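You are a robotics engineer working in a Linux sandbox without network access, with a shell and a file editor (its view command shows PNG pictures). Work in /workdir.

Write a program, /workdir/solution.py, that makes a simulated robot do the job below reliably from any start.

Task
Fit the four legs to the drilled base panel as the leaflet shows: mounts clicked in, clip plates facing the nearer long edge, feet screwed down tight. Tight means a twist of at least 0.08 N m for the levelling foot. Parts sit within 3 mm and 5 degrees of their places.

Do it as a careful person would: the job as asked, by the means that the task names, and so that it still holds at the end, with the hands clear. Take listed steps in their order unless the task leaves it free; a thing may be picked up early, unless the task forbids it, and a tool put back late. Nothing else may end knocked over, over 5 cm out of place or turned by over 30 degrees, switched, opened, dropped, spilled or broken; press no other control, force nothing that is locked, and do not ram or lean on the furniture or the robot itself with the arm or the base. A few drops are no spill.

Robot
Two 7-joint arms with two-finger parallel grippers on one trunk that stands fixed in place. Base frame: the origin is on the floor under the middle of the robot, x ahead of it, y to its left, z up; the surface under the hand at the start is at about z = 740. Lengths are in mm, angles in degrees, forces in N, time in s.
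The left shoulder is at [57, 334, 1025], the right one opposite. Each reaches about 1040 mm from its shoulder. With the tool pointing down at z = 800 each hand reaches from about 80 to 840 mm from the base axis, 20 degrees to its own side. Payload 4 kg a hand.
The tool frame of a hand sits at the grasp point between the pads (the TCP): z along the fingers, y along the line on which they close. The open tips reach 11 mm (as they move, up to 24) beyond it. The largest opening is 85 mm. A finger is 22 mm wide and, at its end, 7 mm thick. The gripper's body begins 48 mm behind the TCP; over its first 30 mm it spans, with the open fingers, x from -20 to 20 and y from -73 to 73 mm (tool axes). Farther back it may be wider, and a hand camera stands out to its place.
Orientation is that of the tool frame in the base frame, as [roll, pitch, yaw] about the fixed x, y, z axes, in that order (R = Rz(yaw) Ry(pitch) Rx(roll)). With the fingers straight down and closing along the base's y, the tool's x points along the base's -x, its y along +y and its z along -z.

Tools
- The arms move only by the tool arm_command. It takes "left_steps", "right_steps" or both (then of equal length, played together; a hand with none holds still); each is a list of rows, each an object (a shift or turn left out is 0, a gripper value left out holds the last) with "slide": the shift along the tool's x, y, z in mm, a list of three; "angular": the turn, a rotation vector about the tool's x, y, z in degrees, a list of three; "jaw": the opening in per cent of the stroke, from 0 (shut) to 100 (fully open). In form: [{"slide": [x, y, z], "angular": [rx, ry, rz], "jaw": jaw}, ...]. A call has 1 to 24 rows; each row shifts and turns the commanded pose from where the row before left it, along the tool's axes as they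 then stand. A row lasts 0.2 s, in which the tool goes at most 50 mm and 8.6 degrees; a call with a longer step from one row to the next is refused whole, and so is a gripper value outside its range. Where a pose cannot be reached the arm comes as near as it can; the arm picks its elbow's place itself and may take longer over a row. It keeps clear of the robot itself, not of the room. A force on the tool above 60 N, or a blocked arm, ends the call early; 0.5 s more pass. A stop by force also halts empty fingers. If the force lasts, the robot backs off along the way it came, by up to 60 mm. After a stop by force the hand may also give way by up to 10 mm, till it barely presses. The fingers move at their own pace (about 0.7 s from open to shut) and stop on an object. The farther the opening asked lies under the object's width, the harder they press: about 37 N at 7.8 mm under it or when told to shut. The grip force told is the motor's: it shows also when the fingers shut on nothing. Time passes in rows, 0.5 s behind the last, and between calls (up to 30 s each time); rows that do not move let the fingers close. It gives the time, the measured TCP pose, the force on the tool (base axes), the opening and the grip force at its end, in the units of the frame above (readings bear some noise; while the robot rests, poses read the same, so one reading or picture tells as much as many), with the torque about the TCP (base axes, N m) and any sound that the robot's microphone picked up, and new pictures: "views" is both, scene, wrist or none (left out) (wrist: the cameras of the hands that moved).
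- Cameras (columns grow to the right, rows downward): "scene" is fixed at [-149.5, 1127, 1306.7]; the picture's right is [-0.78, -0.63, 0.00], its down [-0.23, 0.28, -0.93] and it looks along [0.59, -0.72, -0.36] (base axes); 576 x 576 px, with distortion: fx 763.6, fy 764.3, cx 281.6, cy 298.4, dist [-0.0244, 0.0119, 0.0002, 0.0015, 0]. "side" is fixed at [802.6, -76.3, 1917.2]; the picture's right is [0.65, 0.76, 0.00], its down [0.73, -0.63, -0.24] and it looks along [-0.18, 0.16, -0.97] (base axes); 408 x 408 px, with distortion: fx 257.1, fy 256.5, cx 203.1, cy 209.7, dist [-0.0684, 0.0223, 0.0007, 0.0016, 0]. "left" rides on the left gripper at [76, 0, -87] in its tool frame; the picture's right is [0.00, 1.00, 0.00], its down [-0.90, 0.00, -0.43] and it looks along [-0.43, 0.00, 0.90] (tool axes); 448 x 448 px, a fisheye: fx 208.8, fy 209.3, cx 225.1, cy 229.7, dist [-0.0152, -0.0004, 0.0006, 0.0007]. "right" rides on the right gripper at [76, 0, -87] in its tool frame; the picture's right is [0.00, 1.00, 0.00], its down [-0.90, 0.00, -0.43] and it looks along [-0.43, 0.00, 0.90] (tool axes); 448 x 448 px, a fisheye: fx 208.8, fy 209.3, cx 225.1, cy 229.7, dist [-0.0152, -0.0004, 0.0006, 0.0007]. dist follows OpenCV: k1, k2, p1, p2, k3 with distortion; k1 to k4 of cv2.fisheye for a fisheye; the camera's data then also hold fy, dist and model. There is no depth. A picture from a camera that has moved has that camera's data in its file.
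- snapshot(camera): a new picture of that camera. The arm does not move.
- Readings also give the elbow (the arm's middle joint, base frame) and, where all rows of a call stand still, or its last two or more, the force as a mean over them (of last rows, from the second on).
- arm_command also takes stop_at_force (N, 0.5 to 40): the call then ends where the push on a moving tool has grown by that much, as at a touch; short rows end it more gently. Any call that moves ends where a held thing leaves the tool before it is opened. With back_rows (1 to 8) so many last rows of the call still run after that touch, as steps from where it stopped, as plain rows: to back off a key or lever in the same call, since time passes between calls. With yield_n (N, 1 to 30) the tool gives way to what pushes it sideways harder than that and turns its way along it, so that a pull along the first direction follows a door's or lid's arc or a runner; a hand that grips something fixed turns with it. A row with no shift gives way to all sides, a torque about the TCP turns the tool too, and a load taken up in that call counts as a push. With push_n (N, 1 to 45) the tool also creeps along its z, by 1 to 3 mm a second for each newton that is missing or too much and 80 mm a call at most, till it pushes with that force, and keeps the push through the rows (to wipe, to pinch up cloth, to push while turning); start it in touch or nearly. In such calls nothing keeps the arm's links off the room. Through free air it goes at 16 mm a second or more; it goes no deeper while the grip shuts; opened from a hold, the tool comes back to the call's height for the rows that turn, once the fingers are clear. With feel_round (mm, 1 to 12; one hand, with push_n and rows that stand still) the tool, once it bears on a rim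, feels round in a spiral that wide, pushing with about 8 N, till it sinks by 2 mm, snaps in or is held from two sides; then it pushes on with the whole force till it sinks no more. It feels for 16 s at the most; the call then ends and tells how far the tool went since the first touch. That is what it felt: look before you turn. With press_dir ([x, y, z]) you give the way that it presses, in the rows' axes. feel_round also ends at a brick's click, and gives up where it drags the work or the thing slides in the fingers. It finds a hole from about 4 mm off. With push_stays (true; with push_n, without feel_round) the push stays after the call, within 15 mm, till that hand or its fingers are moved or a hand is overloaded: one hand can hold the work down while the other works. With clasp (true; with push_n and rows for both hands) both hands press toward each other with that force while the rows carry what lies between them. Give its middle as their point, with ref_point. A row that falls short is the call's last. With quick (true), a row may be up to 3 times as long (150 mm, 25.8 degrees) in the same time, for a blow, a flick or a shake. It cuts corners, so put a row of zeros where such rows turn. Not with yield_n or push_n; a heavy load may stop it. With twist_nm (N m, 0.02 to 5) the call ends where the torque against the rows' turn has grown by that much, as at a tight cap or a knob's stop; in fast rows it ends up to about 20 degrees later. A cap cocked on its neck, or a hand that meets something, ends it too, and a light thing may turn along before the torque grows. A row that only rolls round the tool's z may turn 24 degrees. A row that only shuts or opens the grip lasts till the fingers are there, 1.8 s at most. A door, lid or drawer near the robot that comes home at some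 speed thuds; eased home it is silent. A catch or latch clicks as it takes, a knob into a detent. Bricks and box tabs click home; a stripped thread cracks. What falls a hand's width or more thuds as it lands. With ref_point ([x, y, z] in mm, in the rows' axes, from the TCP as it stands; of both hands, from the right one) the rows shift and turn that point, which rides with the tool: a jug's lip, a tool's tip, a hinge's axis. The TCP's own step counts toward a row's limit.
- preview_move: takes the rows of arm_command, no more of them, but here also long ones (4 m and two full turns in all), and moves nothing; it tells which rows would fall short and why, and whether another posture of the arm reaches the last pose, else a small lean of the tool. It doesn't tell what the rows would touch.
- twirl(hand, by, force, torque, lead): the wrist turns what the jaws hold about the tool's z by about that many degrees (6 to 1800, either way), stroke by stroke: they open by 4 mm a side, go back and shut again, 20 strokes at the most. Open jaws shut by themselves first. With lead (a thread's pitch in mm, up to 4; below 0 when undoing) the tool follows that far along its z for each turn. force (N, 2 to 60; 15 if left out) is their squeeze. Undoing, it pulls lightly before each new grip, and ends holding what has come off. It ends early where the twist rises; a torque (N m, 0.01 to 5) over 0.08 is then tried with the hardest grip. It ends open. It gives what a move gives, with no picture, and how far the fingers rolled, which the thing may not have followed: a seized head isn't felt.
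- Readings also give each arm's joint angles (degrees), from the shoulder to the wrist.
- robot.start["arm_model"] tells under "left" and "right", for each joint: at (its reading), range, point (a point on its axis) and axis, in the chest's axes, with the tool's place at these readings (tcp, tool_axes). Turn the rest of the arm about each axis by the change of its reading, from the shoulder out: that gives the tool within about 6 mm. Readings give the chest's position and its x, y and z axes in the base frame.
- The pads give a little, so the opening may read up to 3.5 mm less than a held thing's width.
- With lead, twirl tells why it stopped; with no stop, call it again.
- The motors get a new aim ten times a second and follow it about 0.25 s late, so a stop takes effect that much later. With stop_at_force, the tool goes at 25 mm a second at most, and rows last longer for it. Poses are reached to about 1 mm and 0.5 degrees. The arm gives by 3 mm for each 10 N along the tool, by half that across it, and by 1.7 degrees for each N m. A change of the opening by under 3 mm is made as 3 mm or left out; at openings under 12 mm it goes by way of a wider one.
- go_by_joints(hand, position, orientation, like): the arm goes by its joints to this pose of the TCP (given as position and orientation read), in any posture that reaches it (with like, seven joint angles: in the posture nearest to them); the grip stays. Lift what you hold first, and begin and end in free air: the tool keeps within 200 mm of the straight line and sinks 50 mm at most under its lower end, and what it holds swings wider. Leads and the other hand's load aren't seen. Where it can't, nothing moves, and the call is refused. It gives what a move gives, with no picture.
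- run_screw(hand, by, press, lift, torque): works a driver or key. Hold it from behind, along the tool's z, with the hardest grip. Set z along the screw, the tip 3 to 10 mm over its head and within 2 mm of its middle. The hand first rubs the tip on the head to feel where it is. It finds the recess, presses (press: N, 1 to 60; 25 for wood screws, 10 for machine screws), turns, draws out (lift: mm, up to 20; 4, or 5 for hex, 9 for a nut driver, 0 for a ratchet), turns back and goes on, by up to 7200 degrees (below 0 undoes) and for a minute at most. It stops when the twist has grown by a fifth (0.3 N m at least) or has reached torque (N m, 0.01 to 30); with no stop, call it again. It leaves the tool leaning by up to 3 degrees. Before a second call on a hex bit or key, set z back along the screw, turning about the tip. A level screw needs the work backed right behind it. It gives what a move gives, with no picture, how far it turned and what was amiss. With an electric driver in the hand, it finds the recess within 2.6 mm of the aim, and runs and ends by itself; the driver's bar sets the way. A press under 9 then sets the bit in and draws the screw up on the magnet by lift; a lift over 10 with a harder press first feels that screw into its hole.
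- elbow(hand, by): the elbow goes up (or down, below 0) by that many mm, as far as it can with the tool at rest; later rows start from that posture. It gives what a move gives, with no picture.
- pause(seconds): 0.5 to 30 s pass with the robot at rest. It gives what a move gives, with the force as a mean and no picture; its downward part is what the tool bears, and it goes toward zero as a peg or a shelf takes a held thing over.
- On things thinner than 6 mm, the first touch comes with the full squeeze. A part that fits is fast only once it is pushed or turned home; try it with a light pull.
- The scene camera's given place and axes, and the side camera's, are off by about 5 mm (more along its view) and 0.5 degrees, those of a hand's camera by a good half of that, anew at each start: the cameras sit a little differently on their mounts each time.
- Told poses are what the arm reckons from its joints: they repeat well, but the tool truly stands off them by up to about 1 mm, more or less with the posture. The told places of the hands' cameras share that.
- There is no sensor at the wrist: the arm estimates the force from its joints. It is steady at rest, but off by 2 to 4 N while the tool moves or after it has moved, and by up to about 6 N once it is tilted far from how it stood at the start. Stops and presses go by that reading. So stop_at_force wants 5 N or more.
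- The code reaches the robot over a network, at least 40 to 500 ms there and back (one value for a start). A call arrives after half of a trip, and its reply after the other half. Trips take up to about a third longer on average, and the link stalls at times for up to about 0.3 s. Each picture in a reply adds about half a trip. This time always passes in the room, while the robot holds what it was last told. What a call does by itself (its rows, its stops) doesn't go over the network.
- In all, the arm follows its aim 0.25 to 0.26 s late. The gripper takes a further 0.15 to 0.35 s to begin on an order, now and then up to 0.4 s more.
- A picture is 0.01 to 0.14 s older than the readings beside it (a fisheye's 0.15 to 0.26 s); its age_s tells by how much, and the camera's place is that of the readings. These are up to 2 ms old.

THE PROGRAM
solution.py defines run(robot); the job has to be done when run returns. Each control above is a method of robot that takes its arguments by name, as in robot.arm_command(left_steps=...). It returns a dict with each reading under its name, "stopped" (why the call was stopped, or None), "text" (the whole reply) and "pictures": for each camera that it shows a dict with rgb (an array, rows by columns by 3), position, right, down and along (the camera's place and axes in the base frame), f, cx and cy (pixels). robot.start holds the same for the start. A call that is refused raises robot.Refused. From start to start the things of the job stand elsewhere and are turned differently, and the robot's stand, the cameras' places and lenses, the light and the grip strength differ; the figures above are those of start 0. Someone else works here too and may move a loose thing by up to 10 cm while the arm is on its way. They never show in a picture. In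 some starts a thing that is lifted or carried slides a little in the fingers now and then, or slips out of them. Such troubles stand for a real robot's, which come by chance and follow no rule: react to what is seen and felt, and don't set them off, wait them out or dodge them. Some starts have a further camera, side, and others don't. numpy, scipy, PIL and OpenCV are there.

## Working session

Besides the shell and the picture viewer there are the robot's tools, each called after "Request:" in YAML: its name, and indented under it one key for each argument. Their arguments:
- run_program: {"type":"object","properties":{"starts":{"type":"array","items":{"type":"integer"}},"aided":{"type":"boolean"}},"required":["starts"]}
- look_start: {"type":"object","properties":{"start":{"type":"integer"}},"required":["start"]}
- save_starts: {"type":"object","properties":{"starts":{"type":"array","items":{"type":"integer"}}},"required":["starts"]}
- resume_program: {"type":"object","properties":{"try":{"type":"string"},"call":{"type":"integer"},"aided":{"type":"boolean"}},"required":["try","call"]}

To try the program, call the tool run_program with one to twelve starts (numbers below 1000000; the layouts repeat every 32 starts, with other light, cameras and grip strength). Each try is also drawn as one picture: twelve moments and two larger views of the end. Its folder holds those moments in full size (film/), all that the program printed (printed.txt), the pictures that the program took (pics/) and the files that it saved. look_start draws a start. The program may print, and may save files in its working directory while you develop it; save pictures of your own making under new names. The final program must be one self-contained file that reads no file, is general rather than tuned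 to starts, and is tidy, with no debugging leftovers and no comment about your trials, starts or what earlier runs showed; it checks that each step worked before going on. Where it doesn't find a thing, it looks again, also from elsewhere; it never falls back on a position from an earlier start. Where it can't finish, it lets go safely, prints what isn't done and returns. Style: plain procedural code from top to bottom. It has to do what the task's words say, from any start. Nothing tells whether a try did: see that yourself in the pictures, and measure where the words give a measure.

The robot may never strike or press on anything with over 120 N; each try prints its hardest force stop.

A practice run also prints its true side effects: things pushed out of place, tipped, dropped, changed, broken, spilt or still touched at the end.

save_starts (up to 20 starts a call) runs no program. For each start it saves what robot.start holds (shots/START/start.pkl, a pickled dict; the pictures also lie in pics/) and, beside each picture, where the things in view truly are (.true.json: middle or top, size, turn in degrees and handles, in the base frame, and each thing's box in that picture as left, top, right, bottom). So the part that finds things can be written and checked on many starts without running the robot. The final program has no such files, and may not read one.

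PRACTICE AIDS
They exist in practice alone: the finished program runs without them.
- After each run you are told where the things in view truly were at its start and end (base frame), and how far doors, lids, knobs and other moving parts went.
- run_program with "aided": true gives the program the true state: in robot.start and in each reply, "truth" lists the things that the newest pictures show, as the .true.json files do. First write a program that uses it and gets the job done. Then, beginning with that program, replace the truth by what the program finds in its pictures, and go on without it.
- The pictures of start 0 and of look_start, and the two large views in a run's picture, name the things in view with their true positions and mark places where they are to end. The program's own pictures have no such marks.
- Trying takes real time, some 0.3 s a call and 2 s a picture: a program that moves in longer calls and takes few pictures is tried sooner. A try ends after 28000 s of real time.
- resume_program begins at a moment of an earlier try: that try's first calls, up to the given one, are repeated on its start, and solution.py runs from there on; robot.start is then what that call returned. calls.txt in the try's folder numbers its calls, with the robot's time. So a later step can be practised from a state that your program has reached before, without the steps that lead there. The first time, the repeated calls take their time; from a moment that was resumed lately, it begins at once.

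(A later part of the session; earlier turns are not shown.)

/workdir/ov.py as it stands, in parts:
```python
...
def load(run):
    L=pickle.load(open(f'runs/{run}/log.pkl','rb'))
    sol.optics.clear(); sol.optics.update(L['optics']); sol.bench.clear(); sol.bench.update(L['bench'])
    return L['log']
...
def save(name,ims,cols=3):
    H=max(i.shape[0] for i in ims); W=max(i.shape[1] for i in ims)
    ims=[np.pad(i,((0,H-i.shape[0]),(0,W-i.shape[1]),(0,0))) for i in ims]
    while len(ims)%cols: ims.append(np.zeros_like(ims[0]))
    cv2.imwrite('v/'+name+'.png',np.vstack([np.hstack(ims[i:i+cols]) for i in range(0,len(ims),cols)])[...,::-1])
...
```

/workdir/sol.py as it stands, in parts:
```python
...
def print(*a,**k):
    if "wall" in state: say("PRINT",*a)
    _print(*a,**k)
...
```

Request:
run_program:
  starts: [1024,1025,1026,1027,1028,1029,1030,1031,1032,1033,1034,1035]

```text
start 1024: the program ran to its end; ended at 1301 s after 457 calls; force stops 0; side effects: none; picture: runs/041_start1024/film.png
truly, at the start (base frame, mm): leg tube middle [746.0, 508.0, 782.0], turned -77.0 degrees; kickboard clip middle [472.0, 449.0, 748.0], turned -113.0 degrees; leg tube middle [789.0, -480.0, 782.0], turned -68.0 degrees; kickboard clip middle [484.0, -354.0, 748.0], turned -98.0 degrees; leg tube middle [703.0, 283.0, 782.0], turned -8.0 degrees; kickboard clip middle [624.0, 424.0, 748.0], turned 88.0 degrees; leg tube middle [697.0, -253.0, 782.0], turned -13.0 degrees; kickboard clip middle [581.0, -355.0, 748.0], turned 111.0 degrees; leg mount middle [465.0, 292.0, 757.0], turned -177.0 degrees; levelling foot middle [716.0, 403.0, 755.0], turned 165.0 degrees; leg mount middle [482.0, -257.0, 757.0], turned -60.0 degrees; levelling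 foot middle [556.0, -448.0, 755.0], turned -114.0 degrees; leg mount middle [577.0, 311.0, 757.0], turned -119.0 degrees; levelling foot middle [866.0, 255.0, 755.0], turned -106.0 degrees; leg mount middle [592.0, -258.0, 757.0], turned 81.0 degrees; levelling foot middle [672.0, -357.0, 755.0], turned -117.0 degrees
truly, at the end (base frame, mm): leg tube middle [693.0, 180.0, 804.0], turned 178.0 degrees; kickboard clip middle [511.0, 180.0, 789.0], turned -89.0 degrees; leg tube middle [693.0, -130.0, 804.0], turned -2.0 degrees; kickboard clip middle [511.0, -130.0, 789.0], turned -91.0 degrees; leg tube middle [517.0, 180.0, 804.0], turned -92.0 degrees; kickboard clip middle [700.0, 180.0, 789.0], turned 89.0 degrees; leg tube middle [517.0, -130.0, 804.0], turned 88.0 degrees; kickboard clip middle [700.0, -130.0, 789.0], turned 91.0 degrees; leg mount middle [693.0, 180.0, 764.0], turned -90.0 degrees; levelling foot middle [517.0, 180.0, 845.0], turned -152.0 degrees; leg mount middle [517.0, -130.0, 764.0], turned -90.0 degrees; levelling foot middle [693.0, -130.0, 845.0], turned 154.0 degrees; leg mount middle [517.0, 180.0, 764.0], turned -90.0 degrees; levelling foot middle [693.0, 180.0, 845.0], turned 39.0 degrees; leg mount middle [693.0, -130.0, 764.0], turned 90.0 degrees; levelling foot middle [517.0, -130.0, 845.0], turned -163.0 degrees
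near left leg, clip: the fingers did not close on the clip
All four legs are fitted.

start 1025: the program ran to its end; ended at 1276 s after 438 calls; force stops 0; side effects: none; picture: runs/041_start1025/film.png
truly, at the start (base frame, mm): leg tube middle [587.0, 578.0, 782.0], turned 141.0 degrees; kickboard clip middle [476.0, 541.0, 748.0], turned -165.0 degrees; leg tube middle [719.0, -244.0, 782.0], turned 178.0 degrees; kickboard clip middle [575.0, -390.0, 748.0], turned -77.0 degrees; leg tube middle [774.0, 447.0, 782.0], turned -169.0 degrees; kickboard clip middle [651.0, 510.0, 748.0], turned 73.0 degrees; leg tube middle [463.0, -433.0, 782.0], turned -118.0 degrees; kickboard clip middle [610.0, -301.0, 748.0], turned -73.0 degrees; leg mount middle [466.0, 367.0, 757.0], turned -64.0 degrees; levelling foot middle [678.0, 399.0, 755.0], turned 91.0 degrees; leg mount middle [483.0, -210.0, 757.0], turned -123.0 degrees; levelling foot middle [690.0, -423.0, 755.0], turned 34.0 degrees; leg mount middle [579.0, 382.0, 757.0], turned -157.0 degrees; levelling foot middle [858.0, 512.0, 755.0], turned -85.0 degrees; leg mount middle [643.0, -197.0, 757.0], turned -44.0 degrees; levelling foot middle [858.0, -254.0, 755.0], turned 120.0 degrees
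truly, at the end (base frame, mm): leg tube middle [517.0, 230.0, 804.0], turned -2.0 degrees; kickboard clip middle [700.0, 230.0, 789.0], turned 89.0 degrees; leg tube middle [693.0, -80.0, 804.0], turned -92.0 degrees; kickboard clip middle [511.0, -80.0, 789.0], turned -89.0 degrees; leg tube middle [693.0, 230.0, 804.0], turned 88.0 degrees; kickboard clip middle [511.0, 230.0, 789.0], turned -90.0 degrees; leg tube middle [517.0, -80.0, 804.0], turned -2.0 degrees; kickboard clip middle [700.0, -80.0, 789.0], turned 90.0 degrees; leg mount middle [517.0, 230.0, 764.0], turned 90.0 degrees; levelling foot middle [517.0, 230.0, 845.0], turned 136.0 degrees; leg mount middle [693.0, -80.0, 764.0], turned -90.0 degrees; levelling foot middle [517.0, -80.0, 845.0], turned -36.0 degrees; leg mount middle [693.0, 230.0, 764.0], turned -90.0 degrees; levelling foot middle [693.0, 230.0, 845.0], turned 49.0 degrees; leg mount middle [517.0, -80.0, 764.0], turned 90.0 degrees; levelling foot middle [693.0, -80.0, 845.0], turned 60.0 degrees
All four legs are fitted.

start 1026: the program ran to its end; ended at 2207 s after 656 calls; force stops 0; side effects: none; picture: runs/041_start1026/film.png
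truly, at the start (base frame, mm): leg tube middle [660.0, 507.0, 782.0], turned 149.0 degrees; kickboard clip middle [456.0, 440.0, 748.0], turned -111.0 degrees; leg tube middle [782.0, -408.0, 782.0], turned 125.0 degrees; kickboard clip middle [472.0, -388.0, 748.0], turned -100.0 degrees; leg tube middle [644.0, 279.0, 782.0], turned 101.0 degrees; kickboard clip middle [576.0, 410.0, 748.0], turned 50.0 degrees; leg tube middle [790.0, -269.0, 782.0], turned 169.0 degrees; kickboard clip middle [573.0, -362.0, 748.0], turned 88.0 degrees; leg mount middle [469.0, 337.0, 757.0], turned 177.0 degrees; levelling foot middle [797.0, 553.0, 755.0], turned -71.0 degrees; leg mount middle [467.0, -262.0, 757.0], turned -39.0 degrees; levelling foot middle [513.0, -473.0, 755.0], turned 150.0 degrees; leg mount middle [577.0, 311.0, 757.0], turned -94.0 degrees; levelling foot middle [710.0, 418.0, 755.0], turned -122.0 degrees; leg mount middle [571.0, -249.0, 757.0], turned -65.0 degrees; levelling foot middle [691.0, -246.0, 755.0], turned 17.0 degrees
truly, at the end (base frame, mm): leg tube middle [691.0, 180.0, 813.0], turned 90.0 degrees; kickboard clip middle [510.0, 183.0, 791.0], turned -124.0 degrees; leg tube middle [537.0, -45.0, 781.0], turned -15.0 degrees; kickboard clip middle [525.0, -65.0, 780.0], turned -60.0 degrees; leg tube middle [515.0, 179.0, 806.0], turned 0.0 degrees; kickboard clip middle [697.0, 181.0, 799.0], turned 101.0 degrees; leg tube middle [692.0, -130.0, 813.0], turned 179.0 degrees; kickboard clip middle [698.0, -128.0, 799.0], turned 108.0 degrees; leg mount middle [693.0, 180.0, 774.0], turned -90.0 degrees; levelling foot middle [689.0, 180.0, 855.0], turned 7.0 degrees; leg mount middle [693.0, -130.0, 774.0], turned -90.0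 degrees; levelling foot middle [546.0, -4.0, 786.0], turned 169.0 degrees; leg mount middle [517.0, 179.0, 766.0], turned 90.0 degrees; levelling foot middle [513.0, 179.0, 847.0], turned -78.0 degrees; leg mount middle [518.0, -131.0, 766.0], turned -90.0 degrees; levelling foot middle [690.0, -130.0, 855.0], turned -4.0 degrees
Not done: foot of the far right leg, last check of the far right leg, last check of the near right leg, last check of the far left leg, last check of the near left leg

start 1027: the program ran to its end; ended at 1363 s after 483 calls; force stops 0; side effects: none; picture: runs/041_start1027/film.png
truly, at the start (base frame, mm): leg tube middle [834.0, 494.0, 782.0], turned -35.0 degrees; kickboard clip middle [466.0, 400.0, 748.0], turned -29.0 degrees; leg tube middle [460.0, -483.0, 782.0], turned 37.0 degrees; kickboard clip middle [428.0, -374.0, 748.0], turned -98.0 degrees; leg tube middle [699.0, 340.0, 782.0], turned 173.0 degrees; kickboard clip middle [587.0, 439.0, 748.0], turned 87.0 degrees; leg tube middle [503.0, -371.0, 782.0], turned 124.0 degrees; kickboard clip middle [745.0, -252.0, 748.0], turned -62.0 degrees; leg mount middle [448.0, 281.0, 757.0], turned 8.0 degrees; levelling foot middle [715.0, 527.0, 755.0], turned -60.0 degrees; leg mount middle [546.0, -278.0, 757.0], turned -92.0 degrees; levelling foot middle [638.0, -346.0, 755.0], turned -15.0 degrees; leg mount middle [556.0, 303.0, 757.0], turned 123.0 degrees; levelling foot middle [605.0, 524.0, 755.0], turned -65.0 degrees; leg mount middle [638.0, -246.0, 757.0], turned -17.0 degrees; levelling foot middle [921.0, -277.0, 755.0], turned -23.0 degrees
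truly, at the end (base frame, mm): leg tube middle [693.0, 179.0, 804.0], turned -92.0 degrees; kickboard clip middle [700.0, 179.0, 789.0], turned 89.0 degrees; leg tube middle [517.0, -131.0, 804.0], turned 178.0 degrees; kickboard clip middle [699.0, -131.0, 789.0], turned 91.0 degrees; leg tube middle [517.0, 179.0, 804.0], turned 89.0 degrees; kickboard clip middle [511.0, 180.0, 789.0], turned -91.0 degrees; leg tube middle [693.0, -131.0, 804.0], turned 178.0 degrees; kickboard clip middle [511.0, -131.0, 789.0], turned -91.0 degrees; leg mount middle [693.0, 179.0, 764.0], turned 90.0 degrees; levelling foot middle [693.0, 179.0, 845.0], turned 25.0 degrees; leg mount middle [517.0, -131.0, 764.0], turned 90.0 degrees; levelling foot middle [517.0, -131.0, 845.0], turned -61.0 degrees; leg mount middle [517.0, 179.0, 764.0], turned -90.0 degrees; levelling foot middle [517.0, 179.0, 845.0], turned -3.0 degrees; leg mount middle [693.0, -131.0, 764.0], turned -90.0 degrees; levelling foot middle [693.0, -131.0, 845.0], turned 156.0 degrees
far left leg, mount: the fingers did not close on the mount
All four legs are fitted.

start 1028: the program ran to its end; ended at 1238 s after 418 calls; force stops 0; side effects: none; picture: runs/041_start1028/film.png
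truly, at the start (base frame, mm): leg tube middle [531.0, 563.0, 782.0], turned 72.0 degrees; kickboard clip middle [494.0, 460.0, 748.0], turned -121.0 degrees; leg tube middle [552.0, -448.0, 782.0], turned 165.0 degrees; kickboard clip middle [494.0, -351.0, 748.0], turned 16.0 degrees; leg tube middle [796.0, 531.0, 782.0], turned -52.0 degrees; kickboard clip middle [597.0, 463.0, 748.0], turned 70.0 degrees; leg tube middle [654.0, -359.0, 782.0], turned -27.0 degrees; kickboard clip middle [574.0, -349.0, 748.0], turned 109.0 degrees; leg mount middle [491.0, 351.0, 757.0], turned -87.0 degrees; levelling foot middle [623.0, 370.0, 755.0], turned -117.0 degrees; leg mount middle [470.0, -246.0, 757.0], turned -115.0 degrees; levelling foot middle [768.0, -235.0, 755.0], turned 33.0 degrees; leg mount middle [733.0, 407.0, 757.0], turned -173.0 degrees; levelling foot middle [646.0, 557.0, 755.0], turned -30.0 degrees; leg mount middle [567.0, -199.0, 757.0], turned -120.0 degrees; levelling foot middle [681.0, -270.0, 755.0], turned 167.0 degrees
truly, at the end (base frame, mm): leg tube middle [516.0, 230.0, 804.0], turned -92.0 degrees; kickboard clip middle [510.0, 229.0, 789.0], turned -91.0 degrees; leg tube middle [517.0, -81.0, 804.0], turned -92.0 degrees; kickboard clip middle [511.0, -81.0, 789.0], turned -90.0 degrees; leg tube middle [692.0, 230.0, 804.0], turned -92.0 degrees; kickboard clip middle [699.0, 230.0, 789.0], turned 90.0 degrees; leg tube middle [693.0, -80.0, 804.0], turned -2.0 degrees; kickboard clip middle [699.0, -80.0, 789.0], turned 91.0 degrees; leg mount middle [692.0, 230.0, 764.0], turned 90.0 degrees; levelling foot middle [692.0, 230.0, 845.0], turned -12.0 degrees; leg mount middle [693.0, -80.0, 764.0], turned -90.0 degrees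; levelling foot middle [693.0, -80.0, 845.0], turned -164.0 degrees; leg mount middle [516.0, 229.0, 764.0], turned -90.0 degrees; levelling foot middle [516.0, 230.0, 845.0], turned 4.0 degrees; leg mount middle [517.0, -81.0, 764.0], turned 90.0 degrees; levelling foot middle [517.0, -81.0, 845.0], turned 87.0 degrees
All four legs are fitted.

start 1029: the program ran to its end; ended at 1397 s after 486 calls; force stops 0; side effects: none; picture: runs/041_start1029/film.png
truly, at the start (base frame, mm): leg tube middle [783.0, 265.0, 782.0], turned 46.0 degrees; kickboard clip middle [517.0, 443.0, 748.0], turned -22.0 degrees; leg tube middle [850.0, -373.0, 782.0], turned -71.0 degrees; kickboard clip middle [497.0, -421.0, 748.0], turned 82.0 degrees; leg tube middle [930.0, 338.0, 782.0], turned -73.0 degrees; kickboard clip middle [643.0, 351.0, 748.0], turned -73.0 degrees; leg tube middle [687.0, -282.0, 782.0], turned 152.0 degrees; kickboard clip middle [618.0, -440.0, 748.0], turned 106.0 degrees; leg mount middle [504.0, 280.0, 757.0], turned -94.0 degrees; levelling foot middle [694.0, 479.0, 755.0], turned -62.0 degrees; leg mount middle [523.0, -310.0, 757.0], turned -60.0 degrees; levelling foot middle [775.0, -306.0, 755.0], turned 7.0 degrees; leg mount middle [607.0, 258.0, 757.0], turned -81.0 degrees; levelling foot middle [850.0, 432.0, 755.0], turned 26.0 degrees; leg mount middle [617.0, -302.0, 757.0], turned -84.0 degrees; levelling foot middle [716.0, -399.0, 755.0], turned 171.0 degrees
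truly, at the end (base frame, mm): leg tube middle [567.0, 130.0, 804.0], turned -92.0 degrees; kickboard clip middle [750.0, 129.0, 789.0], turned 90.0 degrees; leg tube middle [743.0, -180.0, 804.0], turned -2.0 degrees; kickboard clip middle [749.0, -180.0, 789.0], turned 91.0 degrees; leg tube middle [743.0, 130.0, 804.0], turned -92.0 degrees; kickboard clip middle [561.0, 130.0, 789.0], turned -89.0 degrees; leg tube middle [567.0, -180.0, 804.0], turned -92.0 degrees; kickboard clip middle [561.0, -180.0, 789.0], turned -89.0 degrees; leg mount middle [743.0, 130.0, 764.0], turned -90.0 degrees; levelling foot middle [567.0, 130.0, 845.0], turned -32.0 degrees; leg mount middle [567.0, -180.0, 764.0], turned -90.0 degrees; levelling foot middle [743.0, -180.0, 845.0], turned -51.0 degrees; leg mount middle [567.0, 130.0, 764.0], turned 90.0 degrees; levelling foot middle [743.0, 130.0, 845.0], turned -140.0 degrees; leg mount middle [743.0, -180.0, 764.0], turned -90.0 degrees; levelling foot middle [567.0, -180.0, 845.0], turned 95.0 degrees
near left leg, clip: the part slipped out of the fingers
All four legs are fitted.

start 1030: the program ran to its end; ended at 1273 s after 436 calls; force stops 0; side effects: none; picture: runs/041_start1030/film.png
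truly, at the start (base frame, mm): leg tube middle [644.0, 441.0, 782.0], turned 77.0 degrees; kickboard clip middle [479.0, 456.0, 748.0], turned 23.0 degrees; leg tube middle [539.0, -227.0, 782.0], turned -166.0 degrees; kickboard clip middle [466.0, -434.0, 748.0], turned -121.0 degrees; leg tube middle [774.0, 326.0, 782.0], turned 9.0 degrees; kickboard clip middle [695.0, 341.0, 748.0], turned 121.0 degrees; leg tube middle [650.0, -296.0, 782.0], turned 18.0 degrees; kickboard clip middle [543.0, -304.0, 748.0], turned 99.0 degrees; leg mount middle [468.0, 349.0, 757.0], turned -100.0 degrees; levelling foot middle [761.0, 451.0, 755.0], turned -87.0 degrees; leg mount middle [454.0, -294.0, 757.0], turned 106.0 degrees; levelling foot middle [679.0, -405.0, 755.0], turned -176.0 degrees; leg mount middle [571.0, 331.0, 757.0], turned 14.0 degrees; levelling foot middle [624.0, 525.0, 755.0], turned -30.0 degrees; leg mount middle [900.0, -439.0, 757.0], turned 1.0 degrees; levelling foot middle [828.0, -298.0, 755.0], turned 84.0 degrees
truly, at the end (base frame, mm): leg tube middle [517.0, 180.0, 804.0], turned -2.0 degrees; kickboard clip middle [511.0, 180.0, 789.0], turned -89.0 degrees; leg tube middle [517.0, -130.0, 804.0], turned -2.0 degrees; kickboard clip middle [511.0, -130.0, 789.0], turned -90.0 degrees; leg tube middle [693.0, 180.0, 804.0], turned -92.0 degrees; kickboard clip middle [700.0, 180.0, 789.0], turned 90.0 degrees; leg tube middle [693.0, -130.0, 804.0], turned 88.0 degrees; kickboard clip middle [699.0, -130.0, 789.0], turned 91.0 degrees; leg mount middle [693.0, 180.0, 764.0], turned -90.0 degrees; levelling foot middle [693.0, 180.0, 845.0], turned 30.0 degrees; leg mount middle [693.0, -130.0, 764.0], turned 90.0 degrees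; levelling foot middle [517.0, -130.0, 845.0], turned 140.0 degrees; leg mount middle [517.0, 180.0, 764.0], turned 90.0 degrees; levelling foot middle [517.0, 180.0, 845.0], turned -4.0 degrees; leg mount middle [517.0, -130.0, 764.0], turned -90.0 degrees; levelling foot middle [693.0, -130.0, 845.0], turned -96.0 degrees
All four legs are fitted.

start 1031: the program ran to its end; ended at 1495 s after 497 calls; force stops 0; side effects: none; picture: runs/041_start1031/film.png
truly, at the start (base frame, mm): leg tube middle [633.0, 390.0, 782.0], turned 129.0 degrees; kickboard clip middle [478.0, 312.0, 748.0], turned -73.0 degrees; leg tube middle [685.0, -404.0, 782.0], turned -39.0 degrees; kickboard clip middle [499.0, -428.0, 748.0], turned -95.0 degrees; leg tube middle [891.0, 345.0, 782.0], turned 172.0 degrees; kickboard clip middle [590.0, 295.0, 748.0], turned 89.0 degrees; leg tube middle [713.0, -328.0, 782.0], turned 34.0 degrees; kickboard clip middle [577.0, -446.0, 748.0], turned 10.0 degrees; leg mount middle [513.0, 206.0, 757.0], turned -51.0 degrees; levelling foot middle [894.0, 247.0, 755.0], turned 174.0 degrees; leg mount middle [447.0, -343.0, 757.0], turned -167.0 degrees; levelling foot middle [483.0, -569.0, 755.0], turned -180.0 degrees; leg mount middle [720.0, 383.0, 757.0], turned -127.0 degrees; levelling foot middle [768.0, 204.0, 755.0], turned 63.0 degrees; leg mount middle [563.0, -347.0, 757.0], turned 86.0 degrees; levelling foot middle [711.0, -501.0, 755.0], turned -135.0 degrees
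truly, at the end (base frame, mm): leg tube middle [516.0, 80.0, 804.0], turned -2.0 degrees; kickboard clip middle [510.0, 80.0, 789.0], turned -88.0 degrees; leg tube middle [693.0, -229.0, 804.0], turned -2.0 degrees; kickboard clip middle [511.0, -229.0, 789.0], turned -90.0 degrees; leg tube middle [692.0, 81.0, 804.0], turned 88.0 degrees; kickboard clip middle [699.0, 81.0, 789.0], turned 88.0 degrees; leg tube middle [517.0, -230.0, 804.0], turned 88.0 degrees; kickboard clip middle [699.0, -229.0, 789.0], turned 90.0 degrees; leg mount middle [516.0, 80.0, 764.0], turned -90.0 degrees; levelling foot middle [692.0, 81.0, 845.0], turned -42.0 degrees; leg mount middle [693.0, -229.0, 764.0], turned -90.0 degrees; levelling foot middle [517.0, -230.0, 845.0], turned 149.0 degrees; leg mount middle [692.0, 81.0, 764.0], turned -90.0 degrees; levelling foot middle [516.0, 80.0, 845.0], turned 88.0 degrees; leg mount middle [517.0, -230.0, 764.0], turned 90.0 degrees; levelling foot middle [693.0, -229.0, 845.0], turned 135.0 degrees
far right leg, mount: the fingers did not close on the mount
All four legs are fitted.

start 1032: the program ran to its end; ended at 1301 s after 448 calls; force stops 0; side effects: none; picture: runs/041_start1032/film.png
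truly, at the start (base frame, mm): leg tube middle [732.0, 412.0, 782.0], turned -144.0 degrees; kickboard clip middle [466.0, 472.0, 748.0], turned 71.0 degrees; leg tube middle [738.0, -171.0, 782.0], turned 68.0 degrees; kickboard clip middle [499.0, -368.0, 748.0], turned -82.0 degrees; leg tube middle [560.0, 355.0, 782.0], turned -14.0 degrees; kickboard clip middle [573.0, 480.0, 748.0], turned -129.0 degrees; leg tube middle [715.0, -309.0, 782.0], turned -8.0 degrees; kickboard clip middle [657.0, -199.0, 748.0], turned -34.0 degrees; leg mount middle [464.0, 353.0, 757.0], turned 139.0 degrees; levelling foot middle [734.0, 577.0, 755.0], turned -92.0 degrees; leg mount middle [463.0, -194.0, 757.0], turned -83.0 degrees; levelling foot middle [810.0, -252.0, 755.0], turned 145.0 degrees; leg mount middle [605.0, 595.0, 757.0], turned 157.0 degrees; levelling foot middle [637.0, 372.0, 755.0], turned 28.0 degrees; leg mount middle [559.0, -205.0, 757.0], turned -104.0 degrees; levelling foot middle [601.0, -379.0, 755.0], turned 159.0 degrees
truly, at the end (base frame, mm): leg tube middle [693.0, 230.0, 804.0], turned 178.0 degrees; kickboard clip middle [700.0, 230.0, 789.0], turned 89.0 degrees; leg tube middle [693.0, -80.0, 804.0], turned -2.0 degrees; kickboard clip middle [511.0, -80.0, 789.0], turned -91.0 degrees; leg tube middle [517.0, 230.0, 804.0], turned 178.0 degrees; kickboard clip middle [511.0, 230.0, 789.0], turned -90.0 degrees; leg tube middle [517.0, -80.0, 804.0], turned 88.0 degrees; kickboard clip middle [700.0, -80.0, 789.0], turned 90.0 degrees; leg mount middle [517.0, 230.0, 764.0], turned -90.0 degrees; levelling foot middle [693.0, 230.0, 845.0], turned -17.0 degrees; leg mount middle [517.0, -80.0, 764.0], turned -90.0 degrees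; levelling foot middle [693.0, -80.0, 845.0], turned 28.0 degrees; leg mount middle [693.0, 230.0, 764.0], turned 90.0 degrees; levelling foot middle [517.0, 230.0, 845.0], turned 150.0 degrees; leg mount middle [693.0, -80.0, 764.0], turned -90.0 degrees; levelling foot middle [517.0, -80.0, 845.0], turned 99.0 degrees
All four legs are fitted.

start 1033: the program ran to its end; ended at 1518 s after 483 calls; force stops 0; side effects: none; picture: runs/041_start1033/film.png
truly, at the start (base frame, mm): leg tube middle [682.0, 357.0, 782.0], turned -87.0 degrees; kickboard clip middle [491.0, 446.0, 748.0], turned 72.0 degrees; leg tube middle [439.0, -498.0, 782.0], turned -14.0 degrees; kickboard clip middle [502.0, -400.0, 748.0], turned -96.0 degrees; leg tube middle [705.0, 274.0, 782.0], turned 34.0 degrees; kickboard clip middle [574.0, 419.0, 748.0], turned 86.0 degrees; leg tube middle [734.0, -388.0, 782.0], turned 71.0 degrees; kickboard clip middle [612.0, -376.0, 748.0], turned 100.0 degrees; leg mount middle [451.0, 312.0, 757.0], turned -83.0 degrees; levelling foot middle [785.0, 489.0, 755.0], turned -170.0 degrees; leg mount middle [463.0, -289.0, 757.0], turned -85.0 degrees; levelling foot middle [597.0, -290.0, 755.0], turned 105.0 degrees; leg mount middle [598.0, 321.0, 757.0], turned -171.0 degrees; levelling foot middle [830.0, 367.0, 755.0], turned 91.0 degrees; leg mount middle [640.0, -464.0, 757.0], turned 133.0 degrees; levelling foot middle [524.0, -485.0, 755.0], turned -97.0 degrees
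truly, at the end (base frame, mm): leg tube middle [694.0, 180.0, 804.0], turned 178.0 degrees; kickboard clip middle [700.0, 180.0, 789.0], turned 88.0 degrees; leg tube middle [518.0, -130.0, 804.0], turned 88.0 degrees; kickboard clip middle [511.0, -130.0, 789.0], turned -89.0 degrees; leg tube middle [518.0, 180.0, 804.0], turned -2.0 degrees; kickboard clip middle [511.0, 180.0, 789.0], turned -90.0 degrees; leg tube middle [694.0, -130.0, 804.0], turned 178.0 degrees; kickboard clip middle [700.0, -130.0, 789.0], turned 90.0 degrees; leg mount middle [694.0, 180.0, 764.0], turned 90.0 degrees; levelling foot middle [518.0, 180.0, 845.0], turned -144.0 degrees; leg mount middle [694.0, -130.0, 764.0], turned -90.0 degrees; levelling foot middle [694.0, -130.0, 845.0], turned -31.0 degrees; leg mount middle [518.0, 180.0, 764.0], turned -90.0 degrees; levelling foot middle [694.0, 180.0, 845.0], turned -151.0 degrees; leg mount middle [518.0, -130.0, 764.0], turned 90.0 degrees; levelling foot middle [518.0, -130.0, 845.0], turned -157.0 degrees
All four legs are fitted.

start 1034: the program ran to its end; ended at 1441 s after 456 calls; force stops 0; side effects: none; picture: runs/041_start1034/film.png
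truly, at the start (base frame, mm): leg tube middle [750.0, 340.0, 782.0], turned 3.0 degrees; kickboard clip middle [489.0, 456.0, 748.0], turned -101.0 degrees; leg tube middle [458.0, -485.0, 782.0], turned -30.0 degrees; kickboard clip middle [473.0, -400.0, 748.0], turned 144.0 degrees; leg tube middle [570.0, 502.0, 782.0], turned 41.0 degrees; kickboard clip middle [680.0, 451.0, 748.0], turned -90.0 degrees; leg tube middle [643.0, -289.0, 782.0], turned -94.0 degrees; kickboard clip middle [456.0, -239.0, 748.0], turned 81.0 degrees; leg mount middle [516.0, 333.0, 757.0], turned -29.0 degrees; levelling foot middle [650.0, 328.0, 755.0], turned -133.0 degrees; leg mount middle [556.0, -267.0, 757.0], turned -174.0 degrees; levelling foot middle [708.0, -443.0, 755.0], turned -97.0 degrees; leg mount middle [824.0, 314.0, 757.0], turned -79.0 degrees; levelling foot middle [774.0, 493.0, 755.0], turned 67.0 degrees; leg mount middle [586.0, -455.0, 757.0], turned -126.0 degrees; levelling foot middle [857.0, -378.0, 755.0], turned -73.0 degrees
truly, at the end (base frame, mm): leg tube middle [694.0, 180.0, 804.0], turned -92.0 degrees; kickboard clip middle [700.0, 180.0, 789.0], turned 89.0 degrees; leg tube middle [517.0, -130.0, 804.0], turned 88.0 degrees; kickboard clip middle [700.0, -130.0, 789.0], turned 91.0 degrees; leg tube middle [518.0, 180.0, 804.0], turned -92.0 degrees; kickboard clip middle [512.0, 180.0, 789.0], turned -89.0 degrees; leg tube middle [693.0, -130.0, 804.0], turned -2.0 degrees; kickboard clip middle [511.0, -130.0, 789.0], turned -91.0 degrees; leg mount middle [694.0, 180.0, 764.0], turned -90.0 degrees; levelling foot middle [518.0, 180.0, 845.0], turned -41.0 degrees; leg mount middle [517.0, -130.0, 764.0], turned 90.0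 degrees; levelling foot middle [517.0, -130.0, 845.0], turned -154.0 degrees; leg mount middle [518.0, 180.0, 764.0], turned 90.0 degrees; levelling foot middle [694.0, 180.0, 845.0], turned 153.0 degrees; leg mount middle [693.0, -130.0, 764.0], turned -90.0 degrees; levelling foot middle [693.0, -130.0, 845.0], turned 136.0 degrees
near right leg, clip: the fingers did not close on the clip
All four legs are fitted.

start 1035: the program ran to its end; ended at 1307 s after 463 calls; force stops 0; side effects: none; picture: runs/041_start1035/film.png
truly, at the start (base frame, mm): leg tube middle [643.0, 383.0, 782.0], turned -158.0 degrees; kickboard clip middle [453.0, 385.0, 748.0], turned -95.0 degrees; leg tube middle [743.0, -346.0, 782.0], turned 69.0 degrees; kickboard clip middle [456.0, -379.0, 748.0], turned -80.0 degrees; leg tube middle [683.0, 297.0, 782.0], turned -29.0 degrees; kickboard clip middle [470.0, 283.0, 748.0], turned -84.0 degrees; leg tube middle [686.0, -290.0, 782.0], turned 99.0 degrees; kickboard clip middle [543.0, -385.0, 748.0], turned 105.0 degrees; leg mount middle [475.0, 517.0, 757.0], turned -161.0 degrees; levelling foot middle [882.0, 307.0, 755.0], turned 178.0 degrees; leg mount middle [462.0, -260.0, 757.0], turned -75.0 degrees; levelling foot middle [659.0, -364.0, 755.0], turned 133.0 degrees; leg mount middle [762.0, 340.0, 757.0], turned 103.0 degrees; levelling foot middle [560.0, 397.0, 755.0], turned -3.0 degrees; leg mount middle [567.0, -284.0, 757.0], turned -81.0 degrees; levelling foot middle [860.0, -294.0, 755.0], turned 169.0 degrees
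truly, at the end (base frame, mm): leg tube middle [694.0, 180.0, 804.0], turned 178.0 degrees; kickboard clip middle [700.0, 180.0, 789.0], turned 90.0 degrees; leg tube middle [693.0, -130.0, 804.0], turned 178.0 degrees; kickboard clip middle [511.0, -130.0, 789.0], turned -91.0 degrees; leg tube middle [518.0, 180.0, 804.0], turned -91.0 degrees; kickboard clip middle [511.0, 180.0, 789.0], turned -89.0 degrees; leg tube middle [517.0, -130.0, 804.0], turned -92.0 degrees; kickboard clip middle [700.0, -130.0, 789.0], turned 90.0 degrees; leg mount middle [694.0, 180.0, 764.0], turned -90.0 degrees; levelling foot middle [694.0, 180.0, 845.0], turned -18.0 degrees; leg mount middle [517.0, -130.0, 764.0], turned 90.0 degrees; levelling foot middle [517.0, -130.0, 845.0], turned 42.0 degrees; leg mount middle [518.0, 180.0, 764.0], turned -90.0 degrees; levelling foot middle [518.0, 180.0, 845.0], turned 39.0 degrees; leg mount middle [693.0, -130.0, 764.0], turned -90.0 degrees; levelling foot middle [693.0, -130.0, 845.0], turned 18.0 degrees
All four legs are fitted.
```

View /workdir/runs/041_start1026/film.png

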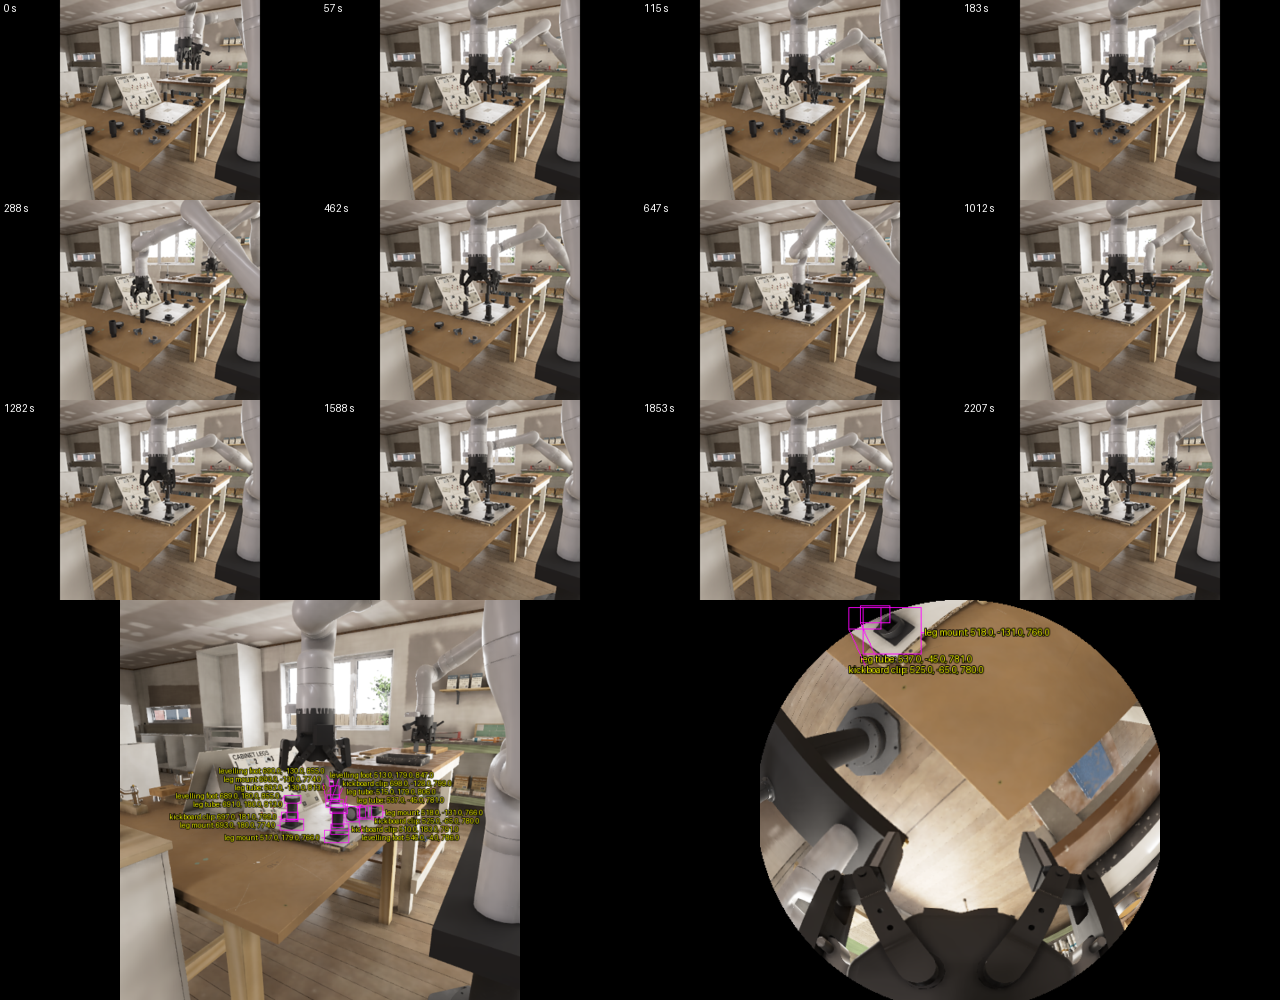

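```bash
cd /workdir; sed -n 300,520p runs/041_start1026/calls.txt | awk '{printf "%s:%s:%s ", $1,$2,substr($4,1,4)}'; echo; python - <<'E'
import json,glob,numpy as np
fs=sorted(glob.glob('runs/041_start1026/pics/*.json'),key=lambda f:int(f.split('/')[-1].split('_')[0]))
for f in fs[55:110]:
    j=json.load(open(f)); print(f.split('/')[-1],np.round(j['position']),np.round(j['along'],2), j.get('time',''))
E
```

```text
300:773.4:arm_ 301:774.8:arm_ 302:776.1:arm_ 303:777.5:arm_ 304:778.8:arm_ 305:780.2:arm_ 306:781.5:arm_ 307:783.1:arm_ 308:784.5:arm_ 309:785.4:arm_ 310:790.0:arm_ 311:790.2:snap 312:797.9:arm_ 313:800.7:arm_ 314:800.9:snap 315:802.5:arm_ 316:803.8:arm_ 317:809.0:arm_ 318:811.0:arm_ 319:816.8:arm_ 320:819.0:arm_ 321:819.2:snap 322:822.6:arm_ 323:824.0:arm_ 324:826.3:arm_ 325:827.9:arm_ 326:830.6:arm_ 327:830.9:snap 328:832.4:arm_ 329:833.6:arm_ 330:838.1:arm_ 331:840.1:arm_ 332:844.0:arm_ 333:844.3:snap 334:846.4:arm_ 335:847.9:arm_ 336:850.3:arm_ 337:908.9:twir 338:961.7:twir 339:963.3:arm_ 340:964.6:arm_ 341:966.0:arm_ 342:967.3:arm_ 343:968.7:arm_ 344:970.0:arm_ 345:971.4:arm_ 346:972.7:arm_ 347:974.1:arm_ 348:975.4:arm_ 349:976.8:arm_ 350:978.1:arm_ 351:979.7:arm_ 352:981.0:arm_ 353:982.0:arm_ 354:984.2:arm_ 355:984.4:snap 356:988.7:arm_ 357:992.6:arm_ 358:992.9:snap 359:994.4:arm_ 360:995.6:arm_ 361:1000.7:arm_ 362:1002.8:arm_ 363:1008.6:arm_ 364:1010.1:arm_ 365:1010.4:snap 366:1012.5:arm_ 367:1014.0:arm_ 368:1016.4:arm_ 369:1066.0:twir 370:1119.4:twir 371:1120.7:arm_ 372:1122.1:arm_ 373:1123.6:arm_ 374:1125.2:arm_ 375:1126.8:arm_ 376:1127.7:arm_ 377:1133.3:arm_ 378:1134.7:arm_ 379:1134.9:snap 380:1141.2:arm_ 381:1144.7:arm_ 382:1145.0:snap 383:1146.5:arm_ 384:1147.7:arm_ 385:1152.8:arm_ 386:1154.8:arm_ 387:1160.5:arm_ 388:1162.5:arm_ 389:1162.8:snap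 390:1164.9:arm_ 391:1166.3:arm_ 392:1168.7:arm_ 393:1217.7:twir 394:1270.0:twir 395:1271.7:arm_ 396:1273.1:arm_ 397:1275.1:arm_ 398:1276.4:arm_ 399:1277.8:arm_ 400:1279.1:arm_ 401:1280.5:arm_ 402:1281.8:arm_ 403:1283.2:arm_ 404:1284.5:arm_ 405:1286.1:arm_ 406:1287.7:arm_ 407:1288.6:arm_ 408:1291.6:arm_ 409:1291.8:snap 410:1294.2:arm_ 411:1295.6:arm_ 412:1296.7:arm_ 413:1299.1:arm_ 414:1301.0:arm_ 415:1301.9:arm_ 416:1304.3:arm_ 417:1314.0:twir 418:1330.8:twir 419:1332.3:arm_ 420:1333.7:arm_ 421:1335.1:arm_ 422:1336.4:arm_ 423:1337.8:arm_ 424:1339.1:arm_ 425:1340.7:arm_ 426:1342.2:arm_ 427:1343.2:arm_ 428:1346.4:arm_ 429:1346.6:snap 430:1349.0:arm_ 431:1350.3:arm_ 432:1351.5:arm_ 433:1353.8:arm_ 434:1355.8:arm_ 435:1356.8:arm_ 436:1359.1:arm_ 437:1385.0:twir 438:1414.6:twir 439:1416.1:arm_ 440:1417.5:arm_ 441:1418.8:arm_ 442:1420.2:arm_ 443:1421.5:arm_ 444:1422.9:arm_ 445:1424.2:arm_ 446:1425.6:arm_ 447:1427.0:arm_ 448:1428.3:arm_ 449:1429.5:arm_ 450:1431.0:arm_ 451:1432.4:arm_ 452:1433.3:arm_ 453:1436.5:arm_ 454:1436.8:snap 455:1439.0:arm_ 456:1440.2:arm_ 457:1441.3:arm_ 458:1443.7:arm_ 459:1445.8:arm_ 460:1446.7:arm_ 461:1449.1:arm_ 462:1477.9:twir 463:1508.0:twir 464:1509.6:arm_ 465:1510.9:arm_ 466:1512.3:arm_ 467:1513.7:arm_ 468:1515.0:arm_ 469:1516.4:arm_ 470:1517.9:arm_ 471:1519.5:arm_ 472:1520.8:arm_ 473:1521.8:arm_ 474:1523.5:arm_ 475:1523.8:snap 476:1526.2:arm_ 477:1527.5:arm_ 478:1528.7:arm_ 479:1531.0:arm_ 480:1533.1:arm_ 481:1534.1:arm_ 482:1536.4:arm_ 483:1546.1:twir 484:1563.0:twir 485:1564.5:arm_ 486:1565.9:arm_ 487:1567.2:arm_ 488:1568.6:arm_ 489:1569.9:arm_ 490:1571.3:arm_ 491:1572.6:arm_ 492:1574.0:arm_ 493:1575.3:arm_ 494:1576.5:arm_ 495:1578.0:arm_ 496:1579.6:arm_ 497:1580.6:arm_ 498:1583.5:arm_ 499:1583.8:snap 500:1586.2:arm_ 501:1587.5:arm_ 502:1588.7:arm_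 503:1591.1:arm_ 504:1593.1:arm_ 505:1594.1:arm_ 506:1596.4:arm_ 507:1625.1:twir 508:1654.6:twir 509:1656.6:arm_ 510:1657.9:arm_ 511:1659.3:arm_ 512:1660.6:arm_ 513:1662.0:arm_ 514:1663.3:arm_ 515:1664.7:arm_ 516:1666.1:arm_ 517:1667.6:arm_ 518:1669.2:arm_ 519:1670.5:arm_ 520:1671.5:arm_ 
289_left.json [698. 180. 976.] [-0.43 -0.   -0.9 ] 
300_left.json [770. 179. 977.] [-0.44  0.   -0.9 ] 
303_left.json [391. 464. 970.] [ 0.4  -0.15 -0.9 ] 
311_left.json [512. 180. 976.] [ 0.43 -0.01 -0.9 ] 
323_left.json [440. 179. 978.] [ 0.43  0.   -0.9 ] 
326_left.json [783. 437. 970.] [-0.42 -0.11 -0.9 ] 
334_left.json [512. 175. 978.] [ 0.22  0.37 -0.9 ] 
357_left.json [ 441.  179. 1003.] [ 0.43  0.01 -0.9 ] 
360_left.json [835. 561. 990.] [-0.09 -0.02 -1.  ] 
368_left.json [600.  17. 911.] [-0.06  0.07 -1.  ] 
374_left.json [640.   4. 971.] [-0.36  0.23 -0.9 ] 
380_left.json [696. 174. 979.] [-0.11  0.41 -0.9 ] 
404_left.json [ 770.  180. 1003.] [-0.43 -0.   -0.9 ] 
407_right.json [ 580. -512.  971.] [-0.37  0.22 -0.9 ] 
414_right.json [ 515. -123.  977.] [ 0.21 -0.37 -0.9 ] 
431_right.json [ 442. -130. 1003.] [ 0.43  0.   -0.9 ] 
434_right.json [ 693. -321.  972.] [-0.01  0.43 -0.9 ] 
441_right.json [ 696. -121.  977.] [-0.11 -0.42 -0.9 ] 
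463_right.json [ 771. -129. 1003.] [-0.43  0.   -0.9 ] 
483_right.json [ 770. -129. 1003.] [-0.43  0.   -0.9 ] 
510_right.json [ 770. -129. 1003.] [-0.43  0.   -0.9 ] 
532_right.json [ 771. -128. 1002.] [-0.43 -0.01 -0.9 ] 
556_right.json [ 770. -129. 1004.] [-0.43  0.   -0.9 ] 
581_right.json [ 770. -129. 1003.] [-0.43  0.   -0.9 ] 
606_right.json [ 769. -128. 1003.] [-0.43 -0.   -0.9 ] 
626_right.json [ 770. -129. 1003.] [-0.43 -0.   -0.9 ] 
649_right.json [ 770. -128. 1004.] [-0.43 -0.   -0.9 ] 
671_right.json [ 770. -128. 1002.] [-0.43 -0.   -0.9 ] 
694_right.json [ 771. -129. 1002.] [-0.43  0.01 -0.9 ] 
```

```bash
cd /workdir && python - <<'E'
from PIL import Image, ImageDraw
names=['404_left','414_right','431_right','441_right','463_right','483_right']
W=448
im=Image.new('RGB',(W*3,W*2))
for i,n in enumerate(names):
    p=Image.open(f'runs/041_start1026/pics/{n}.png').convert('RGB'); ImageDraw.Draw(p).text((5,5),n,fill=(255,255,0)); im.paste(p,(W*(i%3),W*(i//3)))
im.save('a.png')
E
```

```text
(no output)
```

View /workdir/a.png

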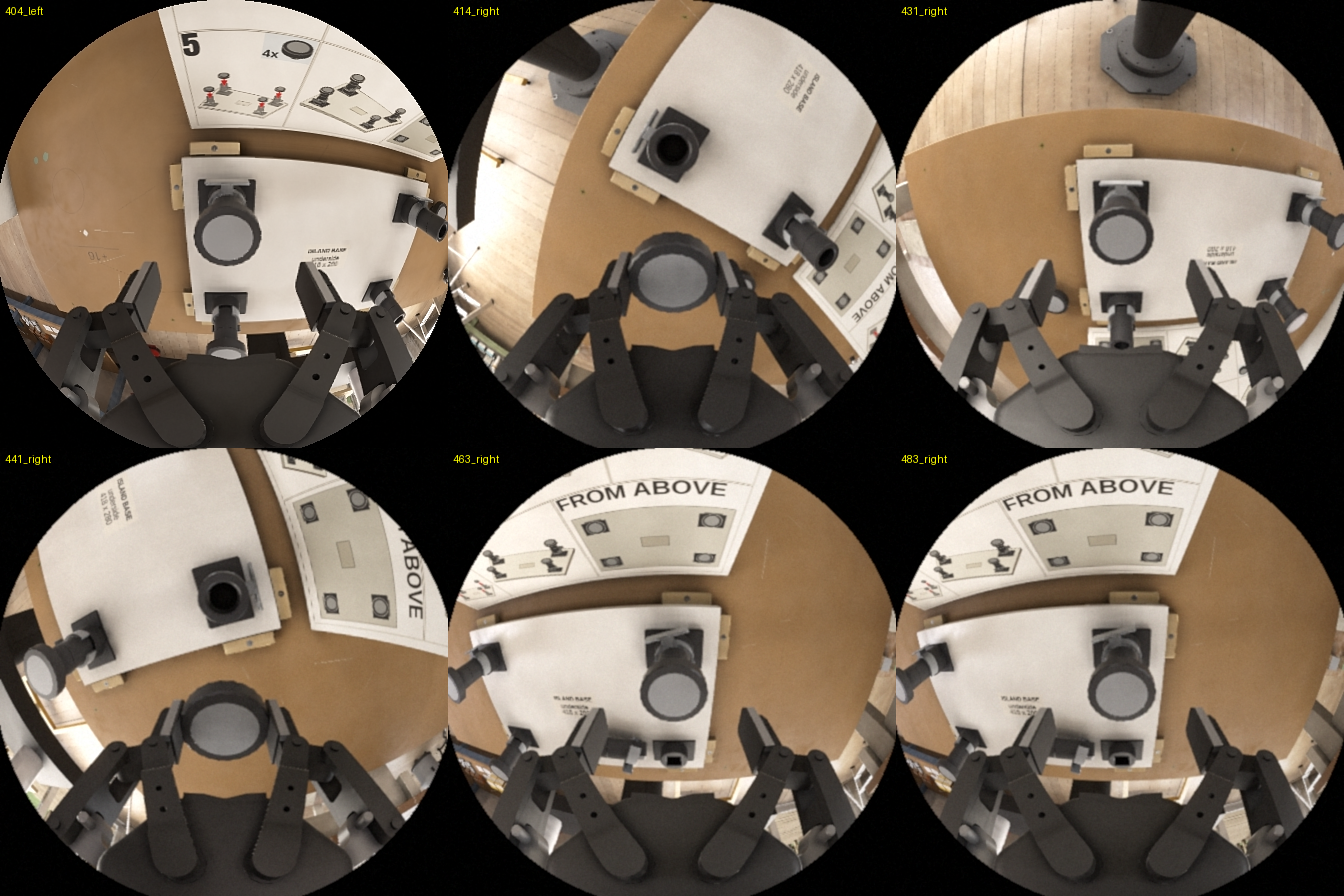

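```bash
cd /workdir && cat > solution.py <<'E'
def run(robot):
    print("\n".join(l for l in robot.start["text"].split("\n") if not l.startswith(("left", "chest"))))
E
```

```text
(no output)
```

Request:
resume_program:
  try: "041_start1026"
  call: 394

```text
start 1026: the program ran to its end; ended at 1270 s after 0 calls; force stops 0; side effects: none; picture: runs/042_start1026/film.png
truly, at the start (base frame, mm): leg tube middle [660.0, 507.0, 782.0], turned 149.0 degrees; kickboard clip middle [456.0, 440.0, 748.0], turned -111.0 degrees; leg tube middle [782.0, -408.0, 782.0], turned 125.0 degrees; kickboard clip middle [472.0, -388.0, 748.0], turned -100.0 degrees; leg tube middle [644.0, 279.0, 782.0], turned 101.0 degrees; kickboard clip middle [576.0, 410.0, 748.0], turned 50.0 degrees; leg tube middle [790.0, -269.0, 782.0], turned 169.0 degrees; kickboard clip middle [573.0, -362.0, 748.0], turned 88.0 degrees; leg mount middle [469.0, 337.0, 757.0], turned 177.0 degrees; levelling foot middle [797.0, 553.0, 755.0], turned -71.0 degrees; leg mount middle [467.0, -262.0, 757.0], turned -39.0 degrees; levelling foot middle [513.0, -473.0, 755.0], turned 150.0 degrees; leg mount middle [577.0, 311.0, 757.0], turned -94.0 degrees; levelling foot middle [710.0, 418.0, 755.0], turned -122.0 degrees; leg mount middle [571.0, -249.0, 757.0], turned -65.0 degrees; levelling foot middle [691.0, -246.0, 755.0], turned 17.0 degrees
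truly, at the end (base frame, mm): leg tube middle [692.0, 180.0, 804.0], turned 88.0 degrees; kickboard clip middle [510.0, 180.0, 789.0], turned -88.0 degrees; leg tube middle [517.0, -130.0, 804.0], turned -91.0 degrees; kickboard clip middle [511.0, -130.0, 789.0], turned -90.0 degrees; leg tube middle [516.0, 180.0, 804.0], turned -2.0 degrees; kickboard clip middle [699.0, 180.0, 789.0], turned 90.0 degrees; leg tube middle [693.0, -130.0, 804.0], turned -179.0 degrees; kickboard clip middle [699.0, -130.0, 789.0], turned 90.0 degrees; leg mount middle [692.0, 180.0, 764.0], turned -90.0 degrees; levelling foot middle [692.0, 180.0, 845.0], turned 6.0 degrees; leg mount middle [693.0, -130.0, 764.0], turned -90.0 degrees; levelling foot middle [517.0, -130.0, 845.0], turned 126.0 degrees; leg mount middle [516.0, 180.0, 764.0], turned 90.0 degrees; levelling foot middle [516.0, 180.0, 845.0], turned -80.0 degrees; leg mount middle [517.0, -130.0, 764.0], turned -90.0 degrees; levelling foot middle [693.0, -130.0, 845.0], turned 3.0 degrees
time: 1270.0
right_position: [692.9, -130.5, 870.1]
right_orientation: [-178.9, 0.3, -40.5]
right_wrist_force: [1.0, 1.5, -0.4]
right_mean force: [1.02, 1.41, -0.42]
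right_ft_torque: [-0.54, 0.13, 0.1]
right_finger_gap: 66.5
right_finger_force: 0.0
right_joint angles: [19.3, 57.1, 6.5, 46.4, -6.4, 76.0, -54.8]
right_elbow: [395.9, -217.8, 1253.0]
fingers rolled: 527.0
strokes: 5
stopped: the twist at the wrist rose to the torque asked for
```

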